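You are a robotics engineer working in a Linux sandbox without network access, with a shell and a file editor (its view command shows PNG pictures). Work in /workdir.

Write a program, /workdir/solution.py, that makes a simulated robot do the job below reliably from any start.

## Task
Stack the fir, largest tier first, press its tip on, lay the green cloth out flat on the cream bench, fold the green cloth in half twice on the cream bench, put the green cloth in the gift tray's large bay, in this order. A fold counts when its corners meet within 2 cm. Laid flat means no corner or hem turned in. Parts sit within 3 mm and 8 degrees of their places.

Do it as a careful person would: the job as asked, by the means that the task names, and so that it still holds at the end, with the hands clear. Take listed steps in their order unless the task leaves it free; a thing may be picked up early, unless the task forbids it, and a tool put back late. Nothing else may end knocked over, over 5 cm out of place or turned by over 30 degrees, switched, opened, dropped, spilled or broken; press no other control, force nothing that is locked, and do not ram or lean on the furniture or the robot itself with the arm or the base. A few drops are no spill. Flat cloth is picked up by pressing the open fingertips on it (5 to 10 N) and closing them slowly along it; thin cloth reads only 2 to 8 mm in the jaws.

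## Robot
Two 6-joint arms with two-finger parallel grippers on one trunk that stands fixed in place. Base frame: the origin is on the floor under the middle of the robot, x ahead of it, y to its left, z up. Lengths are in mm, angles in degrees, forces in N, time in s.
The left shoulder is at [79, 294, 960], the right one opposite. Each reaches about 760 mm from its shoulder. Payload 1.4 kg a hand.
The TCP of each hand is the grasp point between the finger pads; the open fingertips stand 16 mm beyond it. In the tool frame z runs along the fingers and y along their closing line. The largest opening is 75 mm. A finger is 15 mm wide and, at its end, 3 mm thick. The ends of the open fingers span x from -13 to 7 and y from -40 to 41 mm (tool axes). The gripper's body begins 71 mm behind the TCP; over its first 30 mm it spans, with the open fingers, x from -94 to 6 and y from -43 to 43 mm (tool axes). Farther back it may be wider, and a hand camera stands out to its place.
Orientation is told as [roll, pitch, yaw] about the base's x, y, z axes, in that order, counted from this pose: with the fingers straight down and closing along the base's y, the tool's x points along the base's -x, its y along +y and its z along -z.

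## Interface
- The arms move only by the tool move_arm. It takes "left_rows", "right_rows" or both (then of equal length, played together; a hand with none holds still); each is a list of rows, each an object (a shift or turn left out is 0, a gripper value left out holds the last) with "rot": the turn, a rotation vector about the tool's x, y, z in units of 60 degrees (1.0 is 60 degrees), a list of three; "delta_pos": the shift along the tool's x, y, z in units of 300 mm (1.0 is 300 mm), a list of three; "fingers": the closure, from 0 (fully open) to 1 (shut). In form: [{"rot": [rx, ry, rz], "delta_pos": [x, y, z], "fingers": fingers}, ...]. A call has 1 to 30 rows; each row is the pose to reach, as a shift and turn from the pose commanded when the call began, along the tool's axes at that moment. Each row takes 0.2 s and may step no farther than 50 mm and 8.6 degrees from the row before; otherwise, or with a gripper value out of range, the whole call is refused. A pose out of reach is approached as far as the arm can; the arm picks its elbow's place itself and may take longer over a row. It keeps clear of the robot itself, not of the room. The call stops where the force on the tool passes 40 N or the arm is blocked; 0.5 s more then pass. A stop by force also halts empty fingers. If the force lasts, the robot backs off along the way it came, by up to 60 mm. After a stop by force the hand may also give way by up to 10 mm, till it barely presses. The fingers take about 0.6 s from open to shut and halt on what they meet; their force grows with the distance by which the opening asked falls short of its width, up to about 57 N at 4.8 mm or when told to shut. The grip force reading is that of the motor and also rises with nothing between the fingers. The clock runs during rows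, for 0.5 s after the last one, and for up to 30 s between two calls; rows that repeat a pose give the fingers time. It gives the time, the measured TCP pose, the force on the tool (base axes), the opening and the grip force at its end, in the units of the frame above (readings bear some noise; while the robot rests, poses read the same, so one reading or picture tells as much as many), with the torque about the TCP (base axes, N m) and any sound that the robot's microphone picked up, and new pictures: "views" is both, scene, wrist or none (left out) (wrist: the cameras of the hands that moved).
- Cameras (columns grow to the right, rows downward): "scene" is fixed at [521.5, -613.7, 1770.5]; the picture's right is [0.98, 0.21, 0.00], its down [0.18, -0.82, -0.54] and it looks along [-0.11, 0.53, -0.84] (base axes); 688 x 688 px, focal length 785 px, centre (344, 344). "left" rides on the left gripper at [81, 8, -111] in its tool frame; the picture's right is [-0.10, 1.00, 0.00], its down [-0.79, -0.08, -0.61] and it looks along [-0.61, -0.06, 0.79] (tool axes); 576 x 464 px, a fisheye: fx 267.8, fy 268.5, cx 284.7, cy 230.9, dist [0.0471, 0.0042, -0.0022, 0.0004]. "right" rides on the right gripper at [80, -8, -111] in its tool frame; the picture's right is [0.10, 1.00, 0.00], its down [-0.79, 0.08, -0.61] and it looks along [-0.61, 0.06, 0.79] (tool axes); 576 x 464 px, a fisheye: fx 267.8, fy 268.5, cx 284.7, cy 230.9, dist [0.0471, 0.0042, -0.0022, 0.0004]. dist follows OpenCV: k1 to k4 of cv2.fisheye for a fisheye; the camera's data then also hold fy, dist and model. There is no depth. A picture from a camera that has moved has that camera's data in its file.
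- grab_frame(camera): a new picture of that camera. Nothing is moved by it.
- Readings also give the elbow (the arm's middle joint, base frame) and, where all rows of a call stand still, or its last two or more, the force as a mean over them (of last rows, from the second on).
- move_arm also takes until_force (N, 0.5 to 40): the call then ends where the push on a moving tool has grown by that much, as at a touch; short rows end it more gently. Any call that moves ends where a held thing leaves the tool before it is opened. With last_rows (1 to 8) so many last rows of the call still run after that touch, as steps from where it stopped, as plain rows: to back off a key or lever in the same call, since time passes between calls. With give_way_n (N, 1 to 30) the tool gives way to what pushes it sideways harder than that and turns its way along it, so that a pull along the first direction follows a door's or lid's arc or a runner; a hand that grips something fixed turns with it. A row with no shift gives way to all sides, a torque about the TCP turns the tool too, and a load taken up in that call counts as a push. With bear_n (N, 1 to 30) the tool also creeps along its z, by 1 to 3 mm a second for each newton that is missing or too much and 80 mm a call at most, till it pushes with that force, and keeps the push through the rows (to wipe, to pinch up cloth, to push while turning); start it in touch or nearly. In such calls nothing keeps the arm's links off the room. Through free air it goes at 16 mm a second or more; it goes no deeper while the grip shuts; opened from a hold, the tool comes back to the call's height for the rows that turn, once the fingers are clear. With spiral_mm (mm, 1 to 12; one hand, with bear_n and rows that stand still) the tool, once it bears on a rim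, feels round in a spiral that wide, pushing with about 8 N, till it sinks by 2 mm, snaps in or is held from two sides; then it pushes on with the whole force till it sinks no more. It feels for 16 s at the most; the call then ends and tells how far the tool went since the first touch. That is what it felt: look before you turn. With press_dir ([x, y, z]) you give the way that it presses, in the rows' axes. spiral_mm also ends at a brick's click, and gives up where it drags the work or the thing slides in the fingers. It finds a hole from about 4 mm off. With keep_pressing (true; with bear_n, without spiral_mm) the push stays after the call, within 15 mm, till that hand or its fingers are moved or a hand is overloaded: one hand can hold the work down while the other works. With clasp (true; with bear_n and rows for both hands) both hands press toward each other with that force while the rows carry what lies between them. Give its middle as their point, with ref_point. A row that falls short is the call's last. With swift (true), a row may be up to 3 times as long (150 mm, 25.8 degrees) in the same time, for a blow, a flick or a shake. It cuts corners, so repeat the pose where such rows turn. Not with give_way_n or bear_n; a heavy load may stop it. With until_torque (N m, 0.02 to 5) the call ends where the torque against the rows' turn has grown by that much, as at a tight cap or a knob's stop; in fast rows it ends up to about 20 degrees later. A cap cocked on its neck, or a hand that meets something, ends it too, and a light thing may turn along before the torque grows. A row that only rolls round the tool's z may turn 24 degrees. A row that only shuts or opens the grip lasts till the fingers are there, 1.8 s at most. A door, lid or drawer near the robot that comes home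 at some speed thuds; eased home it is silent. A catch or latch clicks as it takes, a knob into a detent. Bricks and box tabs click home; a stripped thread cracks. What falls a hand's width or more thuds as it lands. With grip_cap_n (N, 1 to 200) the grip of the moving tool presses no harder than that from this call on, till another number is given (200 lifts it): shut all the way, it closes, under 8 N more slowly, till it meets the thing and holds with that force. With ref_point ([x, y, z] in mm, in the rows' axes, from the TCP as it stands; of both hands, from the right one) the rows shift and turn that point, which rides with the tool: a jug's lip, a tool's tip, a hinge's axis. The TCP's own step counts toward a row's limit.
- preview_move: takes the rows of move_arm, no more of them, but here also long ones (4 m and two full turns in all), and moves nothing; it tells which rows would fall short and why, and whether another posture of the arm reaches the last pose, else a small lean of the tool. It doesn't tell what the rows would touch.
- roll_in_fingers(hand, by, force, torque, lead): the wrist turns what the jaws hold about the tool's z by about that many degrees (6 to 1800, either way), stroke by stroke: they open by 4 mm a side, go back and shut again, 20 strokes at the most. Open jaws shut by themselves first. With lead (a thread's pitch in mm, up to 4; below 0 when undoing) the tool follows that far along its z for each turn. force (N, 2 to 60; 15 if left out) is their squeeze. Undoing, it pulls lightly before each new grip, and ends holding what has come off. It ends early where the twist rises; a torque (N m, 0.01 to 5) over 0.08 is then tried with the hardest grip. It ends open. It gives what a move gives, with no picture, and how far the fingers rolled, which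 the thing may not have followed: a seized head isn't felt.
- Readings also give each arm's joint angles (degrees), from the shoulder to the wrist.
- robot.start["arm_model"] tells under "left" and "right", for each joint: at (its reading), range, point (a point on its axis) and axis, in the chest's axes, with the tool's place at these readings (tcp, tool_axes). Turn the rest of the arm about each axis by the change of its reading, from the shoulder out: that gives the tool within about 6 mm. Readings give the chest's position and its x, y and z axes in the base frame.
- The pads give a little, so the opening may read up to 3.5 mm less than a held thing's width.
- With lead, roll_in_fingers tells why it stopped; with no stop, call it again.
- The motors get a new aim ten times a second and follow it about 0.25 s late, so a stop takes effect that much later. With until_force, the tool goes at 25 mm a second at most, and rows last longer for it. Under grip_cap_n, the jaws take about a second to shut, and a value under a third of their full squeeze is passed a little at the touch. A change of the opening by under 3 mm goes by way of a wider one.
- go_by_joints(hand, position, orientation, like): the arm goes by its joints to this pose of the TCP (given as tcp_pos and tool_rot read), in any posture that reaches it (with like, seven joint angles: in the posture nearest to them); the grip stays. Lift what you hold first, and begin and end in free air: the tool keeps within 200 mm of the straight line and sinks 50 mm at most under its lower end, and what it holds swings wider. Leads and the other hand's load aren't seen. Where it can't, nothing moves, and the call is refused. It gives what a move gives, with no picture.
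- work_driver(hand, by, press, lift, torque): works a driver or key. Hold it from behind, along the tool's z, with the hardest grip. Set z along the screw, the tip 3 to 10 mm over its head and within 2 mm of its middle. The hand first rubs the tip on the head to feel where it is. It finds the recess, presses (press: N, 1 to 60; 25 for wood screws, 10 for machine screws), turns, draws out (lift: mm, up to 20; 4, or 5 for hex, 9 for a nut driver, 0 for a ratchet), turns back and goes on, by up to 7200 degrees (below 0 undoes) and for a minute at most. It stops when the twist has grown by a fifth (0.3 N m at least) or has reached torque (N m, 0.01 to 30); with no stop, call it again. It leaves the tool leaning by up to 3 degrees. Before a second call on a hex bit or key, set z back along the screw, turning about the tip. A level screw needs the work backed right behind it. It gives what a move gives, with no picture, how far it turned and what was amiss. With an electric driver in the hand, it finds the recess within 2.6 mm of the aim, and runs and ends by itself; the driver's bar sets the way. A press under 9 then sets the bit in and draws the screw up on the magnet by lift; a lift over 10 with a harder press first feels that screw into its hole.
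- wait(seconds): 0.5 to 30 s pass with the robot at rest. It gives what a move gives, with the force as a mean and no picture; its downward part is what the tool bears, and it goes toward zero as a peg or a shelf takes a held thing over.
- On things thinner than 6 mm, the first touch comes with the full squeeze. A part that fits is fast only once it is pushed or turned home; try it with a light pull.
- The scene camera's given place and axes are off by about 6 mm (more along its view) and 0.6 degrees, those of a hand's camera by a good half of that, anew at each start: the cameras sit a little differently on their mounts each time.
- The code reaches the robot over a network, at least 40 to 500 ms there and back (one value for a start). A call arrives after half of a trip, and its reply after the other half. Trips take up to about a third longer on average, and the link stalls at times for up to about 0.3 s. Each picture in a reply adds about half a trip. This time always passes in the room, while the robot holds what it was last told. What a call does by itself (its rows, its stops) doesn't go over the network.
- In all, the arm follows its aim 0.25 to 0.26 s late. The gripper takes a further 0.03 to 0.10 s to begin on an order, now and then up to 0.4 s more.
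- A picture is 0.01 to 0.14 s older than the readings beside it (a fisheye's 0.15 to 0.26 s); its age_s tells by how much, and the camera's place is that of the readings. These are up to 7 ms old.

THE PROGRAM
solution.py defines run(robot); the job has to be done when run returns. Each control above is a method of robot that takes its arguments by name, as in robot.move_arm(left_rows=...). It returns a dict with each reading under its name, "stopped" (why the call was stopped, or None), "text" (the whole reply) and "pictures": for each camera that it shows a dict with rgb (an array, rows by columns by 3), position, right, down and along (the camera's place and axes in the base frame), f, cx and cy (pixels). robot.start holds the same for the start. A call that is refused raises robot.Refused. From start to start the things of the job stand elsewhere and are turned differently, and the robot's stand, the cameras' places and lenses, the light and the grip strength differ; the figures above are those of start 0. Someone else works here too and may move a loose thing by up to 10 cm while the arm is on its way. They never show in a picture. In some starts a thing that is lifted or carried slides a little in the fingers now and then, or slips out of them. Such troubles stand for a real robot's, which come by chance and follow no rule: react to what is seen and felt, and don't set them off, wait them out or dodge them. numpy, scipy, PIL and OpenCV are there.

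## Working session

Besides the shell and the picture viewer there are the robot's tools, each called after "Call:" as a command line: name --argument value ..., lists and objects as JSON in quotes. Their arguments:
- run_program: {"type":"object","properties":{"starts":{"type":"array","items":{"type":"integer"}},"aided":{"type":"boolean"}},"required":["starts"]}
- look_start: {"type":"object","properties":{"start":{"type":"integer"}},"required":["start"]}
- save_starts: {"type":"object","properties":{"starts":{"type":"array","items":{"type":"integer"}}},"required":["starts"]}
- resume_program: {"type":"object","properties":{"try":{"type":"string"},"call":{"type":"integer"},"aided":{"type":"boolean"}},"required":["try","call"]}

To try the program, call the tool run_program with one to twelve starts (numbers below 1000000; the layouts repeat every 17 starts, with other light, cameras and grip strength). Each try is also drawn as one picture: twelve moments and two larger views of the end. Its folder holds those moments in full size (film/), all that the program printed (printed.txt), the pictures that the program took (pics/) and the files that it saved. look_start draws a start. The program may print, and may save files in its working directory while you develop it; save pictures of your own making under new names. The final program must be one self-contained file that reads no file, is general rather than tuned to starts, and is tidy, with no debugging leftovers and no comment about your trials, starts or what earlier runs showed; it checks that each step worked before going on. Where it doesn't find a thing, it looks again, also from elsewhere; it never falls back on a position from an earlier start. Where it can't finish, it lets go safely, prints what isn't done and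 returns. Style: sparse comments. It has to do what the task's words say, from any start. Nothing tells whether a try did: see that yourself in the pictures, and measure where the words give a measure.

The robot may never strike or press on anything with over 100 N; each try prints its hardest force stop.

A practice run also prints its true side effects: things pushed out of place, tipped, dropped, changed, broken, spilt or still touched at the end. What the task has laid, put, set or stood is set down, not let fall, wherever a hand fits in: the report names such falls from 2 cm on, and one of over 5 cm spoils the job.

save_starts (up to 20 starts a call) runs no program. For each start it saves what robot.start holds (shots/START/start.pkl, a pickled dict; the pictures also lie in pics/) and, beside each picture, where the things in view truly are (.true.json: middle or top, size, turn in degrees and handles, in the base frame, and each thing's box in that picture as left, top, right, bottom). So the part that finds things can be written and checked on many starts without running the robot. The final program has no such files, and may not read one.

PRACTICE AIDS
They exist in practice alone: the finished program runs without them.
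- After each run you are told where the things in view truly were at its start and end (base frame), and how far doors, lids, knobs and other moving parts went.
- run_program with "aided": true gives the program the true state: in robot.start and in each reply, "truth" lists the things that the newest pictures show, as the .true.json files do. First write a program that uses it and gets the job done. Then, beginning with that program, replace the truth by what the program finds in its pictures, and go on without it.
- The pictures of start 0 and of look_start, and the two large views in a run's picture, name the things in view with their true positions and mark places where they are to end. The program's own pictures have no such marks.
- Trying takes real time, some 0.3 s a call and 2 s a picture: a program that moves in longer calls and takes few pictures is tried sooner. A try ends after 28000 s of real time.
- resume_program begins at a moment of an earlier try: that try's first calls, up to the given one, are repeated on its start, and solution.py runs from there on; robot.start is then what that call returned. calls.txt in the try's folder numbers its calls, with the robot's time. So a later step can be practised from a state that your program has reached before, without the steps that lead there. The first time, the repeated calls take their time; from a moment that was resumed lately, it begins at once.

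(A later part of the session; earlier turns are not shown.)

```bash
cd /workdir; sed -n 290,565p src/e_fir.py
```

```text
            R = self.best_attitude(hand, part, spot, [lean], heights)[1]
            if R is not None and self.best_attitude(cell.right, part, spot, self.THREADING_LEANS[:1], heights, 50)[0] > 16:
                return spot, R
        raise Failed(f'there is no free place for the {part.name}')

    def holds(self, hand, part):
        return -5 < hand.width - 2 * part.radius < 2

    def put_down(self, hand, part, spot, R):
        cell = self.cell
        cell.travel(hand, *self.hold_pose(spot, BENCH_Z + 42, R), step=30)
        kept = self.holds(hand, part)
        if kept:
            cell.press({hand: self.hold_pose(spot, BENCH_Z, R)}, 2.0)
            cell.grip(hand, self.opening(part))
            cell.glide(hand, *self.hold_pose(spot, BENCH_Z + 45, R), step=20)
            cell.parts[part], hand.load = spot, 0.0
        return kept

    def unload(self):
        """Tells whether a hand has lost its load on the way."""
        slipped = any(hand.load for hand in self.cell.hands)
        for hand in self.cell.hands:
            hand.load = 0.0
        return slipped

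    def pick_up(self, hand, part, R):
        """Take a part by its rim. Returns its base and axes in the hand's frame, or None."""
        cell = self.cell
        cell.make_way(cell.other(hand))
        planned = cell.parts[part]
        say('pick', part.name, hand.side, planned, Rotation.from_matrix(R @ DOWN).as_euler('xyz', degrees=True))  #dev
        cell.travel(hand, *self.hold_pose(planned, BENCH_Z + 45 + max(0, -70 * R[2, 0]), R), 75, views='wrist')
        if part not in self.note_parts(cell.glance(hand), self.loose, planned) or norm(cell.parts[part] - planned) > 12:
            return None
        centre = cell.parts[part]
        if cell.clearance(hand, *self.hold_pose(centre, BENCH_Z, R), self.opening(part), centre) < 0:
            return None
        del cell.parts[part]
        cell.glide(hand, *self.hold_pose(centre, BENCH_Z + 36, R), self.opening(part))
        cell.press({hand: self.hold_pose(centre, BENCH_Z, R)}, 2.0)
        cell.drive({hand: [(*hand.aim, gap) for gap in (2 * part.radius + 3, 0, 0)]})
        p, grasp = hand.pose
        if self.holds(hand, part):
            cell.glide(hand, *self.hold_pose(centre, BENCH_Z + 45, R), step=15)
        if not self.holds(hand, part):
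            cell.grip(hand, self.opening(part))
            cell.glide(hand, *self.hold_pose(centre, BENCH_Z + 45, R), step=20)
            return None
        hand.load = part.radius
        return (at(centre, BENCH_Z) - at(p, self.hold_pose(centre, BENCH_Z, R)[0][2])) @ grasp * [1, 0, 1], grasp.T

    def see_held(self, view, part, held):
        """The held part's base in the hand's frame as the hand's view shows it, or None."""
        (p, R), (base, axes) = view.hand, held

        def draw(x):
            return part.outline(view, p + R @ base + at(x, 0.0), R @ axes, x[2])

        x, _, matched = fit_edges(view.red, view.blind, draw, np.diag([6.0, 6.0, 0.3]), 12, noise=0.5)
        say('   held', base, x, round(matched.mean(), 2))  #dev
        return base + at(x[:2] + self.SIGHT_OFFSET * unit(R[:2, 0]), 0.0) @ R if matched.mean() > 0.5 else None

    def sight(self, hand, part, held, R):
        """Look at the post's end and the held part in one picture. Returns the part's base, or None."""
        cell = self.cell
        for aside in (48, 60, 40):
            spot = cell.post - aside * unit(R[:2, 0])
            cell.travel(hand, at(spot, POST_TOP_Z + 14) - R @ held[0], R, step=30, views='wrist')
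            if not self.holds(hand, part):
                return None
            view = cell.glance(hand)
            base, top = self.see_held(view, part, held), find_post_top(view, cell.post)
            stash(cell, 'sight', view, post=cell.post, top=top, held=held, base=base, part=part.name)  #dev
            if top is None:
                foot = find_foot(view, cell.tray)
                cell.post = cell.post if foot is None else foot
            else:
                cell.post = top
                if base is not None:
                    return base
        return None

    def thread(self, hand, part, held, seat):
        """Slide a held part down the post and let go of it on its seat."""
        cell = self.cell
        lean = np.degrees(np.arcsin(-held[1][0, 2]))
        R = self.best_attitude(hand, part, cell.post, [lean], (seat, POST_TOP_Z + 15), 50)[1]
        if R is None:
            raise Failed('the post is out of reach')
        R = turn(np.degrees(np.cross(R @ held[1][:, 2], UP))) @ R

        def over(z):
            return at(cell.post, z) - R @ base, R

        def height():
            p, now = hand.pose
            return (p + now @ base)[2]

        for attempt in range(5):
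            base = self.sight(hand, part, held, R)
            if base is None:
                break
            cell.follow({hand: [over(POST_TOP_Z + 12), over(POST_TOP_Z + 6)]}, step=14, rest=2, views='wrist')
            cell.glance(hand)
            nudge = 1.5 * heading(120 * attempt) * (attempt > 1)
            for _ in range(5):
                off = cell.post + nudge - (hand.pose[0] + hand.pose[1] @ base)[:2]
                say('   off', off)  #dev
                if norm(off) < 0.6:
                    break
                cell.drive({hand: [(hand.aim[0] + at(0.8 * off, 0.0), hand.aim[1], 0)]})
            drop = height() - POST_TOP_Z + 6
            cell.drive({hand: [(hand.aim[0] - k * drop * UP, hand.aim[1], 0) for k in (0.25, 0.5, 0.75, 1, 1, 1)]})
            if self.press_home(hand, over(seat), height) if part is TIP else self.slide_down(hand, part, over, height, seat):
                cell.glide(hand, *over(height()))
                cell.grip(hand, self.opening(part))
                hand.load = 0.0
                cell.glide(hand, *over(POST_TOP_Z + 35), step=25)
                return True
            cell.glide(hand, *over(POST_TOP_Z + 14), step=10)
        if self.holds(hand, part):
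            self.put_down(hand, part, *self.free_place(hand, part, lean, cell.post))
        return False

    def slide_down(self, hand, part, over, height, seat):
        for z in (POST_TOP_Z - 12, seat - 1.5, seat - 6):
            self.cell.glide(hand, *over(z), step=10, rest=2)
            if not self.holds(hand, part) or height() > POST_TOP_Z - 7:
                return False
            if height() < seat + 4:
                break
        return height() < seat + 8

    def press_home(self, hand, pose, height):
        """Push the tip down till it snaps. Once it is low on the post it is never lifted, as the fir would come along."""
        cell = self.cell
        for force in (5, 10, 15, 20):
            cell.glide(hand, *hand.pushing(*pose, force), step=3, rest=2)
            if force >= 15 if 'snap' in cell.heard else force >= 10 and height() > POST_TOP_Z - 4.5:
                break
        return 'snap' in cell.heard or height() < POST_TOP_Z - 8

    def seen_seated(self, seat):
        """Whether the scene camera sees the post covered just over a seat."""
        cell = self.cell
        across = perp(unit(cell.post - cell.camera.t[:2]))
        points = at(along(cell.post - 6 * across, cell.post + 6 * across, 1), seat + 3)
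        view = cell.overlook(points)
        say('   seated', view.sample(view.green, points).min())  #dev
        return view.sample(view.green, points).min() > 0.06

    def blobs(self, view):
        """What a view shows beside the stacked parts and those known to stand on the bench."""
        cell = self.cell
        known = [(part, at(centre, BENCH_Z)) for part, centre in cell.parts.items()]
        known += [(part, at(cell.post, FIRST_SEAT_Z + 17 * k)) for k, part in enumerate(TIERS + [TIP]) if part not in self.loose[1:]]
        return [blob for blob in stray_blobs(view, known) if cell.on_bench(blob[0], -10)]

    def rescue(self, part, spot):
        """Look for a part that may have fallen near a spot, and see that it stands upright and free on the bench."""
        cell = self.cell
        say('rescue', part.name, spot)  #dev
        for _ in range(6):
            pose = self.locate(part, spot)
            if pose is None:
                return
            spot, tilt = pose[0][:2], angle_between(pose[1][:, 2], UP)
            say('LOCATED', pose[0] + pose[1][:, 2] * part.height / 2, round(tilt), true_part(cell, part))  #dev
            if tilt < 15 and pose[0][2] < BENCH_Z + 6 and (np.abs(local(cell.tray, spot)) - TRAY_SIZE / 2).max() > part.radius + 8:
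                cell.parts[part] = spot
                return
            spot = self.set_upright(part, *pose)

    def locate(self, part, spot):
        """Look at a part from above and from several sides. Returns its base and rotation, or None."""
        cell, sightings = self.cell, []

        def note(view, reach):
            near = [blob for blob in self.blobs(view) if norm(blob[0] - spot) < reach]
            sightings.extend((view, *blob) for blob in sorted(near, key=lambda blob: norm(blob[0] - spot))[:1])
            stash(cell, 'fallen', view, spot=spot, pixels=near and sightings[-1][2:], part=part.name, post=cell.post, parts={p.name: c for p, c in cell.parts.items()}, true=true_part(cell, part))  #dev

        note(cell.peer(spot), 250)
        if not sightings:
            note(cell.overlook(cell.bench_points()), np.inf)
            if not sightings:
                return None
            spot = sightings.pop()[1]
            note(cell.peer(spot), 55)
        spot = sightings[0][1] if sightings else spot
        hand = cell.left if spot[1] > 120 else cell.right
        cell.make_way(cell.other(hand))
        radial = bearing(spot - SHOULDER[hand.side][:2])
        for side in (-90, -30, 30, 90):
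            for yaw, (short, z) in itertools.product(radial + side + np.array([0, -20, 20]), ((115, 835), (60, 860), (150, 900))):
                p, R = at(spot - short * heading(yaw), float(z)), attitude(yaw, 8)
                if slack(hand.side, *hand.roughly(p, R)) > 4 and cell.clearance(hand, p, R, 75) > 20:
                    cell.travel(hand, p, R, 75, views='wrist')
                    note(cell.glance(hand), 55)
                    break
        return fit_fallen(part, sightings) if len(sightings) > 1 else None

    def fallen_grips(self, hand, part, base, axes):
        """Ways to take a fallen part across its rim or its faces, as (merit, hand, position, rotation, width)."""
        cell, axis = self.cell, axes[:, 2]
        floor = TRAY_FLOOR_Z if (np.abs(local(cell.tray, base)) < TRAY_SIZE / 2).all() else BENCH_Z
        spans = [(across, base + 4 * axis, 2 * part.radius, (6, 2)) for across in at(heading(np.arange(0, 360, 15)), 0.0) @ axes.T]
        if part is not TIP:
            spans += [(across, base + part.height / 2 * axis, part.height, (3, 15 - part.radius)) for across in (axis, -axis)]
        for across, middle, width, depths in (span for span in spans if abs(span[0][2]) < 0.8):
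            down = unit(across * across[2] - UP)
            for lean, depth in itertools.product(range(-32, 53, 7), depths):
                R = np.column_stack([np.cross(across, down), across, down]) @ turn([0, -lean, 0])
                p = middle + depth * R[:, 2]
                spare = slack(hand.side, *hand.roughly(p + np.outer([0, 50], UP), np.array([R, R]))).min()
                if spare < 3:
                    continue
                balls, room = hand_balls(p, R, width + 8), cell.clearance(hand, p, R, width + 8, alone=True)
                sunk = -min(lowest(balls) - floor, pillar_gap(balls, cell.post, FOOT.radius, TRAY_FLOOR_Z + FOOT.height), 0)
                askew = max(angle_between(axis, -R[:, 2]) - 32 + 10 * unit(axis @ R[:, :2])[0], 0)
                if room > -3 and sunk < 3:
                    yield min(room, 8) - 2 * sunk + 2 * (depth == depths[0]) + 0.2 * min(spare, 15) - 0.2 * askew, hand, p, R, width

    def righting_pose(self, hand, spot, points, axis, gap):
        """The pose that sets a body on a spot with its axis as nearly up as may be; both are given in the hand's frame."""
        body = hand_balls(np.zeros(3), np.eye(3), gap)
        tips = norm(body[:, [0, 2]]) < 25
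        for tilt in np.linspace(min(angle_between(axis, -UP), 65), 0, 27):
            R = DOWN @ turn(tilt * unit(np.cross(UP, axis)))
            heights, bottom = body[:, :3] @ R[2] - body[:, 3], (points @ R[2]).min()
            p = at(spot, BENCH_Z - min(bottom, heights[tips].min()))
            turns = [turn(yaw * UP) @ R for yaw in range(0, 360, 15) if heights[~tips].min() > bottom + 3]
            merits = [min(self.cell.clearance(hand, p, R, gap), *(slack(hand.side, *hand.roughly(p + z * UP, R)) for z in (0, 50)))
                      for R in turns]
            if max(merits, default=0) > 5:
                return p, turns[np.argmax(merits)]
        raise Failed('a fallen part cannot be set down')

    def set_upright(self, part, base, axes):
        """Take a fallen part and set it down on a free place, turned toward upright. Returns where it is."""
        cell = self.cell
        grips = [grip for hand in cell.hands for grip in self.fallen_grips(hand, part, base, axes)]
        if not grips:
            raise Failed(f'the fallen {part.name} is out of reach')
        _, hand, p, R, width = max(grips, key=lambda grip: grip[0] + 2 * (grip[1] is cell.right))
        say('   grip', hand.side, round(_, 1), p, Rotation.from_matrix(R @ DOWN).as_euler('xyz', degrees=True), width)  #dev
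        cell.warm_up(hand)
        cell.make_way(cell.other(hand))
        above = p + 50 * UP + 15 * at(unit(base[:2] - cell.post), 0.0), R
        cell.travel(hand, *above, width + 10, views='wrist')
        cell.glance(hand)
        cell.follow({hand: [(p - 12 * R[:, 2] + 12 * UP, R), (p, R)]}, step=8, rest=2)
        cell.glide(hand, 2 * p - hand.pose[0], R, rest=1)
        cell.drive({hand: [(*hand.aim, gap) for gap in (width, 0, 0)]})
        cell.glide(hand, *above, step=8, rest=1)
        if hand.width < 8:
            return base[:2]
        hand.load, axis, gap = part.radius, axes[:, 2] @ R, hand.width + 14
        spot = self.free_place(hand, part, 0, base[:2])[0]
        p, R = self.righting_pose(hand, spot, (base - p + part.points @ axes.T) @ R, axis, gap)
        say('   righting', round(angle_between(R @ axis, UP)), hand.width)  #dev
        cell.travel(hand, p + 40 * UP, R, step=30)
        aim = cell.press({hand: (p, R)}, 2.0)[hand][0]
        if angle_between(R @ axis, UP) > 50:
            # Held lightly and dragged on its edge, it tips over in the fingers.
            cell.grip(hand, 0, grip_cap_n=3)
            cell.glide(hand, *hand.pushing(aim - 0.7 * part.radius * at(unit(R[:2] @ axis), 0.1), R, 3), step=3, rest=1)
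        cell.grip(hand, gap, grip_cap_n=200)
        hand.load = 0.0
        cell.follow({hand: [(p - 20 * R[:, 2] + 5 * UP, R), (p + 50 * UP, R)]}, step=12)
        return spot
```

```bash
cd /workdir; cat dev/build.sh dev/xlib.py dev/x14.py dev/t16.py dev/an17.py dev/lib.py dev/ed.py dev/devtail.py dev/rep.py
```

```text
#!/bin/bash
cd /workdir
if [ "$1" = final ]; then cat src/[a-z]_*.py | grep -v '#dev$' > solution.py
else cat src/[a-z]_*.py "$@" dev/devtail.py > solution.py; fi
python3 -m py_compile solution.py && wc -l solution.py; date
CAMS = {0: [521.5, -613.7, 1770.5], 1: [372.6, -1211.0, 1659.7], 2: [624.9, -1571.3, 1806.6], 3: [464.9, -1012.9, 1949.3], 4: [541.3, 654.4, 1662.6], 5: [495.0, 741.3, 1519.6], 6: [213.9, -777.4, 1666.1], 7: [552.3, 870.9, 1549.3], 8: [58.1, 837.9, 1484.3], 9: [291.2, -887.2, 1470.5], 10: [572.0, 682.7, 1718.8], 11: [458.2, -754.1, 1652.9], 12: [675.0, 655.3, 1686.7], 13: [506.8, 692.4, 1680.7], 14: [335.0, -895.3, 1414.1], 15: [661.9, -830.5, 1424.7], 16: [613.0, 672.9, 1626.8], 22: [85.1, -712.2, 1690.9], 39: [486.9, -1230.2, 1707.0], 56: [-91.2, -1307.6, 2136.5], 73: [-97.4, -837.8, 1449.9], 90: [569.4, -1301.0, 1577.3], 107: [-257.2, -1306.9, 2057.9], 124: [-84.1, -1197.5, 1610.6], 141: [-38.8, -874.2, 1444.6], 158: [-80.6, -831.1, 1473.8], 175: [273.8, -999.3, 1409.9], 192: [446.2, -939.5, 1515.1]}
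def start_no(robot):
    return min(CAMS, key=lambda s: norm(np.array(CAMS[s]) - robot.start['pictures']['scene']['position']))
def setup(robot, hands=('left', 'right')):
    cell = Cell(robot); cell.learn_room()
    g = robot.truth['gift tray']; tg = np.array([*g['centre'][:2], 0]); cell.W = lambda p: place(cell.tray, local(tg, p))
    cell.post = cell.W(np.array(tg[:2]) + [-115, 50])
    for h in hands: cell.warm_up(getattr(cell, h))
    return cell
def look(cell, tag, aside=True):
    if aside: view = cell.overlook(cell.bench_points())
    else:
        cell.reply = {'pictures': {}}; view = View(cell.picture('scene')).posed(cell.camera.t, cell.camera.R)
    t = cell.robot.truth['green cloth']; P = cell.W(t['own_corners'])
    say('LOOK', tag, np.round(at(P, np.array(t['own_corners'])[:, 2])).astype(int).tolist(), t['lies_open'], t['top_z']); stash(cell, tag, view, corners=P)
    return P
def on_cloth(xy, z, R):
    return at(xy, z + 1) - lowest_corner(R) * [0.6 * (abs(R[2, 0]) > 0.05)] * [1, 1, 0] - lowest_corner(R) * UP, R
def jaws(cell, hand, stations, prefer=0):
    best = -1e9, None
    for flip in (90, -90):
        for lean in range(-25, 41, 5):
            poses = [on_cloth(xy, z, attitude(b + flip, lean)) for xy, z, b in stations]
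            spare = min(slack(hand.side, *hand.as_read(*pose)) for pose in poses)
            room = min(cell.clearance(hand, *pose, 75, alone=True) for pose in poses)
            merit = 0.4 * min(spare, 12) + 5 * min(spare, 0) + min(room, 15) - 0.15 * abs(lean - prefer)
            if merit > best[0]: best = merit, [R for _, R in poses], flip, lean, spare, room
    say('jaws', hand.side, best[2:])
    return best[1]
def hover(cell, hand, xy, R, gap=75):
    cell.travel(hand, *on_cloth(xy, BENCH_Z + 55, R), gap, views='wrist')
    stash(cell, 'hover', cell.glance(hand))
def pinch(cell, spots, gap, force, rows=6, shift=None):
    cell.follow({h: [(*on_cloth(xy, BENCH_Z + 35, R), gap)] for h, (xy, R) in spots.items()})
    aims = cell.press({h: on_cloth(xy, BENCH_Z, R) for h, (xy, R) in spots.items()}, force)
    cell.follow({h: [(*h.pushing(p + (0 if shift is None else t * at(shift[h], 0.)), R, force), gap * (1 - t)) for t in np.linspace(0, 1, rows + 1)[1:]] for h, (p, R) in aims.items()}, rest=1)
    say('PINCH', [h.width for h in spots])
def wrist(cell, hand, tag):
    view = hand.eye(cell.picture(hand.side)); view.hand = hand.pose; stash(cell, tag, view)
VAR = dict(y0=20, drapes=4, turn=20, most=95, gap=50, taut=0, reach=50, arc=0.42, over=29, less=6, mid=90, open=16,
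           land=[(-25, 75, 130), (8, 45, 140), (0, 14, 145)], draw=[(0, 4), (20, 6), (42, 10), (50, 70)],
           corner=45, depth=42, lean=-8, side=0, end=0)
def snap(C, tag):
    cell = C.cell; cell.reply = {'pictures': {}}; view = View(cell.picture('scene')).posed(cell.camera.t, cell.camera.R)
    t = cell.robot.truth.get('green cloth'); say('SNAP', tag, t and np.int32(t['own_corners']).tolist())
    stash(cell, tag, view, raw=np.mean([h.pose[0] for h in cell.hands if h.gap < 1] or [cell.right.pose[0]], 0), half=max(C.size) * .5 + 90)
def seen(cloth, view, tag='look'):
    cell = cloth.cell; t = cell.robot.truth.get('green cloth'); S = cloth.sheet; kw = {}
    say('SHEET', S.frame, [round(S.flap()[0])], np.round(norm(S.corners - np.roll(S.corners, -1, 0))), 'area', round(area(S.outline) / np.prod(S.size), 3))
    if t and 'gift tray' in cell.robot.truth:
        tg = np.array([*cell.robot.truth['gift tray']['centre'][:2], 0]); T = np.array(t['own_corners']); kw['corners'] = P = place(cell.tray, local(tg, T))
        say('TRUE', np.round(at(P, T[:, 2])).astype(int).tolist(), t['lies_open'], t['top_z'])
    if view.lens is not None: tag = 'close'
    stash(cell, tag, view, centre=S.frame[:2], polys=[S.corners], half=max(S.size) * 0.5 + 80, **kw)
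def peek(cloth, hand, tag):
    if VAR.get('peek'): wrist(cloth.cell, hand, tag)
def variant(C, name, *values):
    import zlib
    v = values[zlib.crc32((name + str(np.round(C.cell.robot.start['pictures']['scene']['position']))).encode()) // 7 % len(values)]
    say('NOTE', f'{name[:3]}={v}'); return v
def true_part(cell, part):
    t = cell.robot.truth.get('fir tip' if part is TIP else part.name.replace(' tier', ' fir tier'))
    if not t: return None
    tg = np.array([*cell.robot.truth['gift tray']['centre'][:2], 0])
    return at(place(cell.tray, local(tg, t['centre'])), t['centre'][2]), t['tilt']
def experiment(robot):
    rng = np.random.default_rng(int(abs(robot.start['pictures']['scene']['position'][0]) * 10) + VAR.get('seed', 0))
    todo = {p for p in TIERS + [TIP] if rng.random() < VAR.get('drops', 0.5) + 0.2 * (p is TIP)}
    sight, drive, build = Fir.sight, Cell.drive, Fir.build; armed = []
    def my_sight(self, hand, part, *a):
        if part in todo: todo.remove(part); armed.append(part)
        return sight(self, hand, part, *a)
    def my_drive(self, tracks, **kw):
        if armed:
            (hand, track), = tracks.items(); k = int(rng.uniform(0.45, 1) * len(track))
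            say('DROP', armed.pop().name, k, len(track), track[k][0])
            tracks = {hand: track[:k] + [(p, R, hand.width + 14) for p, R, _ in track[k:k + 2]]}
        return drive(self, tracks, **kw)
    def my_build(self):
        try: build(self)
        except Failed as e:
            print('FIR', e); say('FIRFAIL', e); withdraw(self.cell)
        if VAR.get('fir_only'): raise Failed('x')
    Fir.sight, Cell.drive, Fir.build = my_sight, my_drive, my_build
    main_run(robot)
main_run = run
# offline test of locate on stashed views (other parts from the truth)
from lib import *
PARTS={p.name:p for p in TIERS+[TIP]}
run=sys.argv[1]; G=len(sys.argv)>2
for d in sorted(glob.glob(f'/workdir/runs/{int(run):03d}_*')):
    log=pickle.load(open(d+'/log.pkl','rb')); S=[s for s in pickle.load(open(d+'/stash.pkl','rb')) if s['tag']=='fallen']
    class Rb: start=log[0][2]
    groups=[]
    for s in S:
        if groups and s['call']-groups[-1][-1]['call']<3 and norm(s['true'][0]-groups[-1][-1]['true'][0])<2 and len(groups[-1])<5: groups[-1].append(s)
        else: groups.append([s])
    done=[]
    for g in groups:
        T,tilt=g[0]['true']; key=(g[0]['part'],tilt//10,T[2]//5)
        if key in done: continue
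        done.append(key)
        truth={}
        for _,_,r in log[:g[0]['call']+1]:
            if r['pictures']: truth.update({o['name']:o for o in r.get('truth') or []})
        cell=Cell(Rb); cell.bench,cell.tray=g[0]['bench'],g[0]['tray']; tg=np.array([*truth['gift tray']['centre'][:2],0]); W=lambda o:place(cell.tray,local(tg,o['centre']))
        cell.post=W(truth['fir tree foot']); part=PARTS[g[0]['part']]; fir=Fir(cell); fir.loose=fir.loose[fir.loose.index(part):]
        nm=lambda p:'fir tip' if p is TIP else p.name.replace(' tier',' fir tier')
        cell.parts={p:W(truth[nm(p)]) for p in fir.loose[1:] if nm(p) in truth}; sg=[]
        for s in g:
            v=stview(log,s); B=[b for b in fir.blobs(v) if norm(b[0]-T[:2])<55]
            if B and v.lens is not None: sg.append((v,*min(B,key=lambda b:norm(b[0]-T[:2]))))
        out=f'{d[-2:]} {g[0]["call"]} {part.name[:8]} z{T[2]:.0f} t{tilt} views {len(sg)}/{len(g)}'
        if len(sg)>1:
            base,R=fit_fallen(part,sg); out+=f' err {base+R[:,2]*part.height/2-T} t{angle_between(R[:,2],UP):.0f}'
            if G and T[2]>756:
                gs=list(fir.fallen_grips(cell.right,part,base,R)); out+=f' grips {len(gs)}'
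                if gs: b=max(gs,key=lambda g:g[0]); out+=' %.1f w%d'%(b[0],b[4])
        print(out)
# an17.py RUN:START:first:count ... fallen-part views
from lib import *
ims=[]
for a in sys.argv[1:]:
    r,s,i,c=a.split(':'); n=r+':'+s; log=loadlog(n); S=[s for s in loadstash(n) if s['tag']=='fallen'][int(i):][:int(c)]
    for st in S:
        v=stview(log,st); T=st['true'][0]; q=v.project(T); h=max(25,65*v.f[0]/norm(T-v.t)); W=220
        im=show(v,scale=1,gamma=.8); im[v.blind]//=2
        M=np.array([[W/2/h,0,W/2-q[0]*W/2/h],[0,W/2/h,W/2-q[1]*W/2/h]]); im=cv2.warpAffine(im,M,(W,W))
        if st['pixels']:
            for p,cut in zip(*st['pixels']): cv2.circle(im,tuple(np.int32(M@[*p,1])),0,(0,0,255) if cut else (255,0,255),-1)
        cv2.putText(im,f"{s} {st['call']} t{st['true'][1]}",(3,12),0,.4,(255,0,0),1); ims.append(im)
sheet(ims,6)
import glob,pickle,json,sys,time
for _f in sorted(glob.glob('/workdir/src/[a-y]_*.py')): exec(compile(open(_f).read(),_f,'exec'))
np.set_printoptions(precision=1, suppress=True, linewidth=200)
def load(s):
    d=pickle.load(open(f'/workdir/shots/{s}/start.pkl','rb'))
    t={o['name']:o for o in json.load(open(f'/workdir/shots/{s}/pics/000_scene.true.json'))['things']}
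    return d,t
def rundir(n): n=str(n).split(':'); return glob.glob(f'/workdir/runs/{int(n[0]):03d}_*'+(f'start{n[1]}' if n[1:] else ''))[0]
def loadlog(n): return pickle.load(open(rundir(n)+'/log.pkl','rb'))
def show(view,pts=(),scale=2,crop=None,gamma=1):
    im=cv2.resize((255*(view.rgb[...,::-1]/255)**gamma).astype(np.uint8),None,fx=scale,fy=scale,interpolation=cv2.INTER_CUBIC)
    for k,P in enumerate(pts):
        P=np.atleast_2d(P)
        for q in (view.project(P) if P.shape[-1]==3 else P): cv2.circle(im,tuple(np.int32((q+0.5)*scale)),1,[(0,0,255),(255,0,255),(0,255,255),(255,255,0)][k%4],-1)
    if crop is not None: x0,y0,x1,y1=[int(scale*int(c)) for c in crop]; im=im[y0:y1,x0:x1]
    return im
def sheet(ims,cols,name='a'):
    H=max(i.shape[0] for i in ims); W=max(i.shape[1] for i in ims)
    ims=[cv2.copyMakeBorder(i,0,H-i.shape[0],0,W-i.shape[1],0) for i in ims]
    while len(ims)%cols: ims.append(0*ims[0])
    cv2.imwrite(f'/workdir/dev/{name}.jpg',np.vstack([np.hstack(ims[i:i+cols]) for i in range(0,len(ims),cols)]))
def trueview(s,pic=None):
    d,t=load(s); v=View(pic or d['pictures']['scene']); b=np.array([*t['cream bench']['top'][:2],0]); g=np.array([*t['gift tray']['centre'][:2],0])
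    P,B=room_edges(b,g,local(g,v.t))
    def draw(x): w=v.moved(x,v.t); return w.project(P),w.normals(P,B)
    x,_,m=fit_edges(v.grey,v.blind,draw,np.diag(np.square([10,10,10,.5,.5,.5])),25)
    return v.moved(x,v.t)
VERB=[0]
def say(*a):
    if VERB[0]: print(*a)
def stash(*a,**k): pass
def step(*a): say(*a)
def trace(*a): pass
def loadstash(n): return pickle.load(open(rundir(n)+'/stash.pkl','rb'))
def stview(log,st,cam=None):
    pics=log[st['call']][2]['pictures']; cam=cam or ('scene' if st.get('hand') is None else min((c for c in pics if c!='scene'),key=lambda c:norm(np.array(pics[c]['position'])-st['t'])))
    v=View(pics[cam]).posed(st['t'],st['R']); v.hand=st.get('hand'); v.blind=np.unpackbits(st['blind'])[:v.blind.size].reshape(v.blind.shape)>0
    return v

def path(f): return '/workdir/'+f if '/' in f else f'/workdir/src/{f}.py'
def sub(f,a,b):
    f=path(f); s=open(f).read(); assert s.count(a)==1,(f,a[:60],s.count(a)); open(f,'w').write(s.replace(a,b))
def between(f,a,b,new):
    f=path(f); s=open(f).read(); assert s.count(a)==1,(f,a,s.count(a)); i=s.index(a); j=s.index(b,i) if b else len(s); open(f,'w').write(s[:i]+new+s[j:])

import pickle, time, traceback
np.set_printoptions(precision=1, suppress=True, linewidth=250, legacy='1.25')
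def say(*a):
    import re
    print(re.sub(r'\[ ', '[', re.sub(r'(?<=\S) +', ' ', ' '.join(map(str, a)))), file=open('say.txt', 'a'))
KNOWN = ('stopped', 'text', 'time_s', 'chest', 'truth', 'pictures', 'left_', 'right_', 'left joints', 'right joints')
def trace(cell, hand, n, options):
    r = cell.reply
    extra = {k: v for k, v in r.items() if not k.startswith(KNOWN)}
    say('  .', len(cell.robot.log) - 1, hand.side[0], 't', r['time_s'], 'n', n, hand.pose[0], 'e', hand.reading[0] - hand.aim[0], 'F', hand.force, 'w', hand.width, r['stopped'] or '', extra or '')
class Spy:
    def __init__(self, robot):
        self.robot, self.start, self.Refused = robot, robot.start, robot.Refused
        if 'scene' not in robot.start['pictures']: self.start = {**robot.start, **{k: v for k, v in robot.grab_frame(camera='scene').items() if k in ('pictures', 'truth')}}
        self.log = [('start', {}, robot.start)]; self.truth = {}; self.keep(self.start); self.stash = []
    def keep(self, r):
        for o in r.get('truth') or []: self.truth[o['name']] = o
    def __getattr__(self, name):
        def call(**kw):
            r = getattr(self.robot, name)(**kw)
            self.log.append((name, kw, {**r, 'pictures': dict(r['pictures'])}))
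            if r['pictures']: self.keep(r)
            return r
        return call
STEP = ['']
def step(name): STEP[0] = name; say('STEP', name)
def stash(cell, tag, view=None, **kw):
    cell.robot.stash.append(dict(tag=tag, step=STEP[0], call=len(cell.robot.log) - 1, bench=cell.bench, tray=cell.tray, **({} if view is None else dict(t=view.t, R=view.R, blind=np.packbits(view.blind), hand=getattr(view, 'hand', None))), **kw))
_run = globals().get('experiment') or run
def run(robot):
    spy = Spy(robot); t0 = time.process_time()
    try:
        _run(spy)
    except Exception:
        say(traceback.format_exc()); print(traceback.format_exc().strip().split("\n")[-1][-80:])
    finally:
        say('cpu', time.process_time() - t0)
        pickle.dump(spy.log, open('log.pkl', 'wb')); pickle.dump(spy.stash, open('stash.pkl', 'wb'))
# per look: lies_open, skew, corner mismatches; pinch widths in between
from lib import *
import re
for d in sorted(glob.glob(f'/workdir/runs/{int(sys.argv[1]):03d}_*'),key=lambda d:int(d.split('start')[1].split('_')[0])):
    out=[]
    for l in open(d+'/say.txt'):
        if l.startswith('PINCH'): out.append('w'+l[7:-2].replace(', ','/'))
        if l.startswith('STEP') and l[5] not in 'rc': out.append('|'+l[5:-1])
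        if l.startswith('NOTE'): out.append(l[5:-1])
        if l.startswith('shift'): out.append('S')
        if 'left the tool' in l: out.append('SLIP')
        elif 'stopped in row' in l: out.append('STOP'+l.split()[1])
        if l.startswith('   shows') and float(l.split()[-1])<.5: out.append('sh'+l.split()[-1])
        if l.startswith('TRUE'):
            P=np.array(eval(l[5:l.index(']]')+2]))[:,:2]; o=float(l.split()[-2])
            if o>.95: s=f'[{o} z{float(l.split()[-1])-740:.0f}]'
            elif .42<o<.58 and norm(P[0]-P[3])<70: s=f'[{norm(P[0]-P[3]):.0f},{norm(P[1]-P[2]):.0f}]'
            elif .42<o<.58 and norm(P[0]-P[1])<70: s=f'[{norm(P[0]-P[1]):.0f},{norm(P[3]-P[2]):.0f}]'
            elif o<=.42: s=f'<{cdist(P,P).max():.0f}>'
            else: s=f'[{o}]'
            if not out or out[-1]!=s: out.append(s)
    print(d.split('start')[1],' '.join(out)[:int((sys.argv[2:] or [330])[0])])
```

```bash
cd /workdir; cat src/f_*.py src/g_*.py src/z_*.py
```

```text
# ------------------------------------------------------- the cloth's shape

CLOTH_SIZE = np.array([374.0, 298.0])
HELD_WIDTH = 0.6


def find_outline(views, bench, z):
    """The largest green patch on the bench as counter-clockwise points 2 mm apart, or None.

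    Each place is judged by the first view that shows it.
    """
    low = -BENCH_SIZE / 2 - 10
    cells = at(place(bench, grid(low, -low, 1.0)), z)
    green = np.zeros(cells.shape[:2], np.float32)
    for view in views[::-1]:
        green = np.where(view.sample(view.blind, cells), green, view.sample(view.green, cells))
    green = cv2.GaussianBlur(green, (0, 0), 1.0)
    if (green > 0.07).sum() < 8000:
        return None
    mask = np.uint8(green > 0.4 * np.median(green[green > 0.07]))
    mask = cv2.morphologyEx(cv2.morphologyEx(mask, cv2.MORPH_OPEN, np.ones((3, 3))), cv2.MORPH_CLOSE, np.ones((9, 9)))
    contour = max(cv2.findContours(mask, cv2.RETR_EXTERNAL, cv2.CHAIN_APPROX_NONE)[0], key=cv2.contourArea)
    points = gaussian_filter1d(contour[:, 0, ::-1] + low, 1.5, axis=0, mode='wrap')
    length = np.cumsum(norm(points - np.roll(points, 1, 0)))
    points = np.column_stack([np.interp(np.arange(length[0], length[-1], 2), length, c) for c in points.T])
    return place(bench, points) if area(points) > 8000 else None


def area(polygon):
    return cv2.contourArea(np.float32(polygon))


def centroid(polygon):
    moments = cv2.moments(np.float32(polygon))
    return np.array([moments['m10'], moments['m01']]) / moments['m00']


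def depth_in(polygon, point):
    return cv2.pointPolygonTest(np.float32(polygon), tuple(map(float, point)), True)


def outward_normals(outline):
    return -perp(unit(np.roll(outline, -4, 0) - np.roll(outline, 4, 0)))


def fit_sheet(outline, shown, size, expected=None):
    """Corners of the sheet of this size whose hems run along most of the outline; the first side is size[0] long."""
    normals, middle = outward_normals(outline) * shown[:, None], centroid(outline)
    angles, offsets = np.arange(0, 360, 2), np.arange(-120, 121, 2.0)
    facing = heading(angles) @ normals.T > np.cos(np.radians(17))
    reach = heading(angles) @ (outline - middle).T
    shift = heading(angles[:90]) @ (np.zeros(2) if expected is None else expected[:2] - middle)
    bands = []
    for width in size:
        votes = np.array([np.exp(-((r[f, None] - width / 2 - offsets) / 9) ** 2).sum(0) for r, f in zip(reach, facing)])
        votes = np.sqrt(votes[:90] + 10) + np.sqrt(votes[90:, ::-1] + 10)
        votes -= np.minimum(np.abs(offsets - shift[:, None]) * (0.01 if expected is None else 0.08), 3.5)
        bands.append((votes.max(1), offsets[votes.argmax(1)]))
    skew = wrap(angles[:90, None] - angles[:90] - 90, 180)
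    merit = bands[0][0][:, None] + bands[1][0] - (skew / 5) ** 2
    if expected is not None:
        merit -= 3 * (np.abs(wrap(angles[:90, None] - expected[2], 180)) > 45)
    i, j = np.unravel_index(merit.argmax(), merit.shape)
    sign = np.sign(perp(heading(angles[i])) @ heading(angles[j]))
    axes = np.array([heading(angles[i]), sign * heading(angles[j])])
    corners = middle + np.linalg.solve(axes, (box(size) + [bands[0][1][i], sign * bands[1][1][j]]).T).T
    return np.array([hem_crossing(outline, normals, *np.roll(corners, 1 - k, 0)[:3]) for k in range(4)])


def hem_crossing(outline, normals, before, corner, after):
    """Where the two hems would meet, judged from their stretches nearest to the corner."""
    rows, values = [], []
    for end, side in ((before, 1), (after, -1)):
        u = unit(end - corner)
        n = side * perp(u)
        s, d = (outline - corner) @ u, (outline - corner) @ n
        usable = (normals @ n > 0.94) & (np.abs(d) < 20) & (s > 0) & (s < norm(end - corner))
        A, line = np.column_stack([np.ones(len(s)), s / 100]), np.zeros(2)
        for spread in (15, 8, 5, 4):
            weights = usable * np.exp(-s / 60) / (1 + ((d - A @ line) / spread) ** 4)
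            line = np.linalg.solve(A.T @ (A * weights[:, None]) + np.diag([0.01, 0.3]), A.T @ (weights * d))
        rows.append(n - u * line[1] / 100)
        values.append(line[0])
    return corner + np.linalg.solve(rows, values)


class Sheet:
    """The cloth as it lies: its outline, and the corners that it would have if it lay flat."""

    def __init__(self, outline, shown, size, expected=None):
        self.outline, self.shown, self.size = outline, shown, size
        self.corners = fit_sheet(outline, shown, size, expected)
        c = self.corners
        self.frame = np.array([*c.mean(0), bearing(c[1] + c[2] - c[0] - c[3])])
        self.measured = norm(c - np.roll(c, -1, 0)).reshape(2, 2).mean(0)

    def flap(self):
        """Depth and outward normal of the largest corner that the outline lacks, taken to be turned in."""
        inner = np.array([p for p in self.outline if depth_in(self.corners, p) > -12] + [self.frame[:2]])
        normals = heading(self.frame[2] + np.arange(0, 360, 3))
        depths = (self.corners @ normals.T).max(0) - (inner @ normals.T).max(0)
        return depths.max(), normals[depths.argmax()]

    def facing(self, yaw):
        """The frame and the size, turned by quarter turns to point nearest to a yaw, and the corners in that order."""
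        turns = int(round(wrap(yaw - self.frame[2]) / 90))
        frame = np.array([*self.frame[:2], yaw + wrap(self.frame[2] - yaw, 90)])
        return frame, np.roll(self.size, turns), np.roll(self.corners, -turns, 0)

    def spots(self, margin, step):
        """Points on the cloth, at least so far from its outline."""
        points = grid(self.outline.min(0), self.outline.max(0), step).reshape(-1, 2)
        return points[[depth_in(self.outline[::3], point) > margin for point in points]]

    def shows_in(self, view):
        """Whether a hand's view has the outline where it was, rather than somewhere near."""
        points, normals = self.outline[self.shown][::6], outward_normals(self.outline)[self.shown][::6]
        shifts = grid([-120, -120], [121, 121], 8).reshape(-1, 2)
        kind = np.float32(np.where(view.blind | view.gripper, 0, np.where(view.green > 0.05, 1, -1)))
        inside, outside = (view.sample(kind, at(points + k * normals + shifts[:, None], BENCH_Z + 2)) for k in (-10, 10))
        fits = (inside - outside > 1.5).sum(1)
        say('   shows', fits.max(), round(fits[norm(shifts) < 20].max() / max(fits.max(), 1), 2))  #dev
        return fits[norm(shifts) < 20].max() >= 0.9 * fits.max() - 3


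# ------------------------------------------------------ hands on the cloth

HOVER = 40.0
PINCH_GAP = 50.0
FINGER_WEB = np.array([-90.0, 0.0, -60.0])
TILTS = at(grid([-84, -84], [85, 85], 4).reshape(-1, 2), 0.0)


def touch_pose(xy, R, rise=0.0):
    """The pose whose fingertips are on the cloth at a point of the bench, or so far above it."""
    corner = lowest_corner(R) * (abs(R[2, 0]) > 0.05)
    return at(xy, BENCH_Z + 1 + rise) - corner * [0.6, 0.6, 1], R


def tilted_way(hand, poses):
    """The poses, each tilted as far as the arm needs to reach it."""
    turns = Rotation.from_rotvec(TILTS, degrees=True).as_matrix()
    spare = np.array([slack(hand.side, p, turns @ R) for p, R in (hand.as_read(*pose) for pose in poses)])
    wanted = np.minimum(np.arange(len(poses)) + 1, 4.5)
    tilts = np.zeros((len(poses), 3))
    for _ in range(3):
        tilts[1:-1] = gaussian_filter1d(tilts, 0.8, axis=0, mode='nearest')[1:-1]
        tilts = TILTS[(np.minimum(spare, wanted[:, None]) - 0.05 * cdist(tilts, TILTS)).argmax(1)]
    return [(p, turn(tilt) @ R) for (p, R), tilt in zip(poses, tilts)]


def stages(*frames):
    """Planar frames some 30 mm apart, through the given ones."""
    legs = [np.linspace(a, b, int(norm((b - a) * [1, 1, 3]) / 30) + 2)[1:] for a, b in zip(frames, frames[1:])]
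    return np.vstack([frames[0], *legs])


def arc(start, end):
    """Planar frames that turn evenly about the one pole which takes the start to the end."""
    t, swing = np.linspace(0, 1, len(stages(start, end))), end[2] - start[2]
    chords = norm(end[:2] - start[:2]) * t * np.sinc(t * swing / 360) / np.sinc(swing / 360)
    return at(start[:2] + chords[:, None] * heading(bearing(end - start) + (t - 1) * swing / 2), start[2] + t * swing)


def carried(spots, frames):
    """The tracks of some spots that ride with the frames."""
    return np.stack([place(frame, local(frames[0], spots)) for frame in frames], -2)


def strain(mass, tracks):
    """How far cloth that moves on some tracks would be ahead of the fingers or beside them, and so apt to bunch."""
    line = np.linspace(tracks[0], tracks[-1], 7)[:, None, :-1]
    steps = np.diff(mass, axis=1)
    front, aside = dot(mass[:, :-1] - line, unit(steps)), dot(mass[:, :-1] - line, perp(unit(steps)))
    return np.sqrt(np.average((np.maximum(front, -0.1 * front) + 0.6 * np.abs(aside)).min(0) ** 2, weights=norm(steps) + 1e-9))


def bite(yaw, slope, slant, spin=-90):
    """Jaws above and below a hem. They point along the yaw, downward by a slope and along the hem by a slant."""
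    return attitude(yaw, 90 - slope) @ turn([0, 0, spin]) @ turn([0, -slant, 0])


def jaw_pose(tip, R, gap):
    """The pose and gap at which the lower fingertip is at a point."""
    return tip + gap / 2 * np.sign(R[2, 1]) * R[:, 1], R, gap


def finger_choices(cell, hand, track, swings, apart):
    """Ways for a shut hand's tip along a track, leaning to the side that apart names, as (merit, poses)."""
    tilts = TILTS[(norm(TILTS) < 56) & (TILTS % 8 == 0).all(1)]
    turns, found = Rotation.from_rotvec(tilts, degrees=True).as_matrix(), []
    for yaw in range(-150, 181, 30):
        upright = [attitude(yaw + swing, 0) for swing in np.broadcast_to(swings, len(track))]
        spare = np.array([np.minimum(*(slack(hand.side, *hand.roughly(at(xy, BENCH_Z + z), turns @ R)) for z in (0, 40)))
                          for xy, R in zip(track, upright)])
        spare[np.array([(turns @ R @ FINGER_WEB)[:, 2] < 16 for R in upright])] = -90
        for splay in (0, 16, 32) if apart.any() else (0,):
            lean = wish = splay * np.cross(UP, at(apart, 0.0))
            for _ in range(2):
                best = (np.minimum(spare, 9) - 0.1 * cdist(lean, tilts)).argmax(1)
                lean = gaussian_filter1d(tilts[best], 0.8, axis=0, mode='nearest')
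            if spare[np.arange(len(track)), best].min() < 5:
                continue
            poses = [touch_pose(xy, turn(tilt) @ R) for xy, tilt, R in zip(track, lean, upright)]
            room = min(cell.clearance(hand, *pose, 0, alone=True) for pose in poses)
            if room > 10:
                found.append((0.3 * min(room, 25) - 0.1 * norm(lean).max() - 0.1 * norm(lean - wish).max() - 0.005 * abs(yaw), poses))
    return found


def swept(hand, way):
    """The arm's spheres along a way and over its ends, where they are and where the robot's guard takes them to be."""
    poses = way[::2] + way[-1:] + [(p + HOVER * UP, R) for p, R in (way[0], way[-1])]
    return [arm_balls(hand.side, *version, 0) for pose in poses for version in (pose, hand.roughly(*pose))]


def finger_ways(cell, tracks, swings=0.0):
    """Give one or two tracks on the bench to the shut hands. Returns their poses, or None."""
    options = []
    for hands in (cell.hands, cell.hands[::-1]):
        if (any(norm(track - SHOULDER[hand.side][:2]).max() > 650 for hand, track in zip(hands, tracks))
                or ((tracks[0] - tracks[-1])[:, 1] * np.sign(SHOULDER[hands[0].side][1])).min() < -10):
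            continue
        choices = [[(merit, way, swept(hand, way)) for merit, way in finger_choices(cell, hand, track, swings, unit(track - other))]
                   for hand, track, other in zip(hands, tracks, tracks[::-1])]
        for option in itertools.product(*choices):
            merits, ways, balls = zip(*option)
            room = min(map(ball_gap, *balls)) if len(ways) > 1 else 50
            if room > 25:
                options.append((sum(merits) + 0.2 * min(room, 50), dict(zip(hands, ways))))
    for _, ways in sorted(options, key=lambda option: -option[0]):
        if all(slack(hand.side, *hand.as_read(*pose)) > 2 for hand, way in ways.items() for pose in way):
            return ways
    return None


def pinch_choices(cell, hand, frames):
    """Rotations with which a hand can pinch along each of some frames, as (merit, first pose, the arm's spheres)."""
    found = []
    for yaw, lean in itertools.product((90, 270), range(-25, 41, 5)):
        poses = [touch_pose(frame, attitude(frame[2] + yaw, lean), rise) for rise in (0, HOVER) for frame in frames]
        spare = min(slack(hand.side, *pose) for pose in poses)
        if spare >= 4 and all(hand.reaches(*pose) for pose in poses):
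            room = min(cell.clearance(hand, *pose, PINCH_GAP, alone=True) for pose in poses)
            if room > 10:
                found.append((0.5 * min(spare, 15) + 0.2 * min(room, 25) - 0.1 * abs(lean), poses[0],
                              [arm_balls(hand.side, *pose, PINCH_GAP) for pose in poses]))
    return found


def hoisting_ways(pinches, start, goal, hang):
    """Ways that hoist the cloth till it hangs free, lay it down trailing behind the hands, and draw them out.

    The frames lie midway between the pinches and point along the trailing cloth.
    """
    first, last, back = at(start, 0.0), at(goal, 0.0), at(heading(goal[2]), 0.0)
    top = last + (hang + 35) * back + (hang + 40) * UP
    knots = [first, at(first + 0.35 * (top - first), top[2]), top, last + (hang - 30) * back + (hang - 25) * UP,
             last + 8 * UP, last - 30 * back + 24 * UP, last - 30 * back + 50 * UP]
    legs = [[first]] + [np.linspace(a, b, int(norm(b - a) / 30) + 2)[1:] for a, b in zip(knots, knots[1:])]
    ends = np.cumsum([len(leg) for leg in legs])[[0, 2, 4, 6]]
    ways = {}
    for hand, (p, R) in pinches.items():
        poses = []
        for k, middle in enumerate(np.vstack(legs), 1):
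            about = turn(np.interp(k, [3, ends[1]], [0, wrap(goal[2] - start[2])]) * UP)
            tilt = turn(np.interp(k, ends[1:3], [0, 30]) * np.cross(back, UP))
            poses.append((middle + about @ (p - first), tilt @ about @ R))
        ways[hand] = tilted_way(hand, poses)
    return [{hand: way[a:b] for hand, way in ways.items()} for a, b in zip(ends, ends[1:])]


def passable(cell, ways):
    """Whether both hands have room and reach on ways that they go together."""
    return (all(hand.reaches(*pose) and cell.clearance(hand, *pose, 20, alone=True) > 8
                for hand, way in ways.items() for pose in way)
            and all(ball_gap(*(arm_balls(hand.side, *pose, 20) for hand, pose in zip(ways, poses))) > 12
                    for poses in zip(*ways.values())))


def plan_hoist(cell, spots, start, goals, hang):
    """The hands' poses for pinching the left and the right spot, and their ways to one of some goals, or None."""
    for goal in goals:
        choices = [pinch_choices(cell, hand, at(carried(spot, [start, goal]), [start[2], goal[2]]))
                   for hand, spot in zip(cell.hands, spots)]
        options = []
        for option in itertools.product(*choices):
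            merits, poses, balls = zip(*option)
            room = min(map(ball_gap, *balls))
            if room > 14:
                options.append((sum(merits) + 0.3 * min(room, 30), dict(zip(cell.hands, poses))))
        for _, pinches in sorted(options, key=lambda option: -option[0])[:8]:
            legs = hoisting_ways(pinches, start, goal, hang)
            if all(passable(cell, ways) for ways in legs):
                say('plan', start, goal, [Rotation.from_matrix(R @ DOWN).as_euler('xyz', degrees=True) for _, R in pinches.values()])  #dev
                return pinches, legs
    return None


def withdraw(cell):
    """Set down whatever the hands hold and take them clear of the bench."""
    for hand in cell.hands:
        try:
            p, R = hand.pose
            if hand.gap < 1 and hand.width > HELD_WIDTH:
                cell.glide(hand, at(p, BENCH_Z + 6), R, step=10, until_force=15)
                cell.grip(hand, min(hand.width + 20, 75))
            hand.load = 0.0
            cell.make_way(hand)
        except cell.robot.Refused as refusal:
            print(f'The {hand.side} hand could not withdraw: {refusal}')


def run(robot):
    cell = Cell(robot)
    cloth = Cloth(cell)
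    steps = [('find the bench', cell.learn_room), ('stack the fir and press its tip on', Fir(cell).build),
             ('lay the cloth flat', cloth.flatten), ('fold it once', cloth.fold_hanging),
             ('fold it again', cloth.fold_over), ('put it in the large bay', cloth.pack)]
    try:
        while steps:
            step(' pgfcbr'[len(steps)])  #dev
            steps[0][1]()
            steps.pop(0)
    except (Failed, robot.Refused) as reason:
        print(f'Stopped, since {reason}. Not done: {", ".join(name for name, _ in steps)}.')
    withdraw(cell)
```

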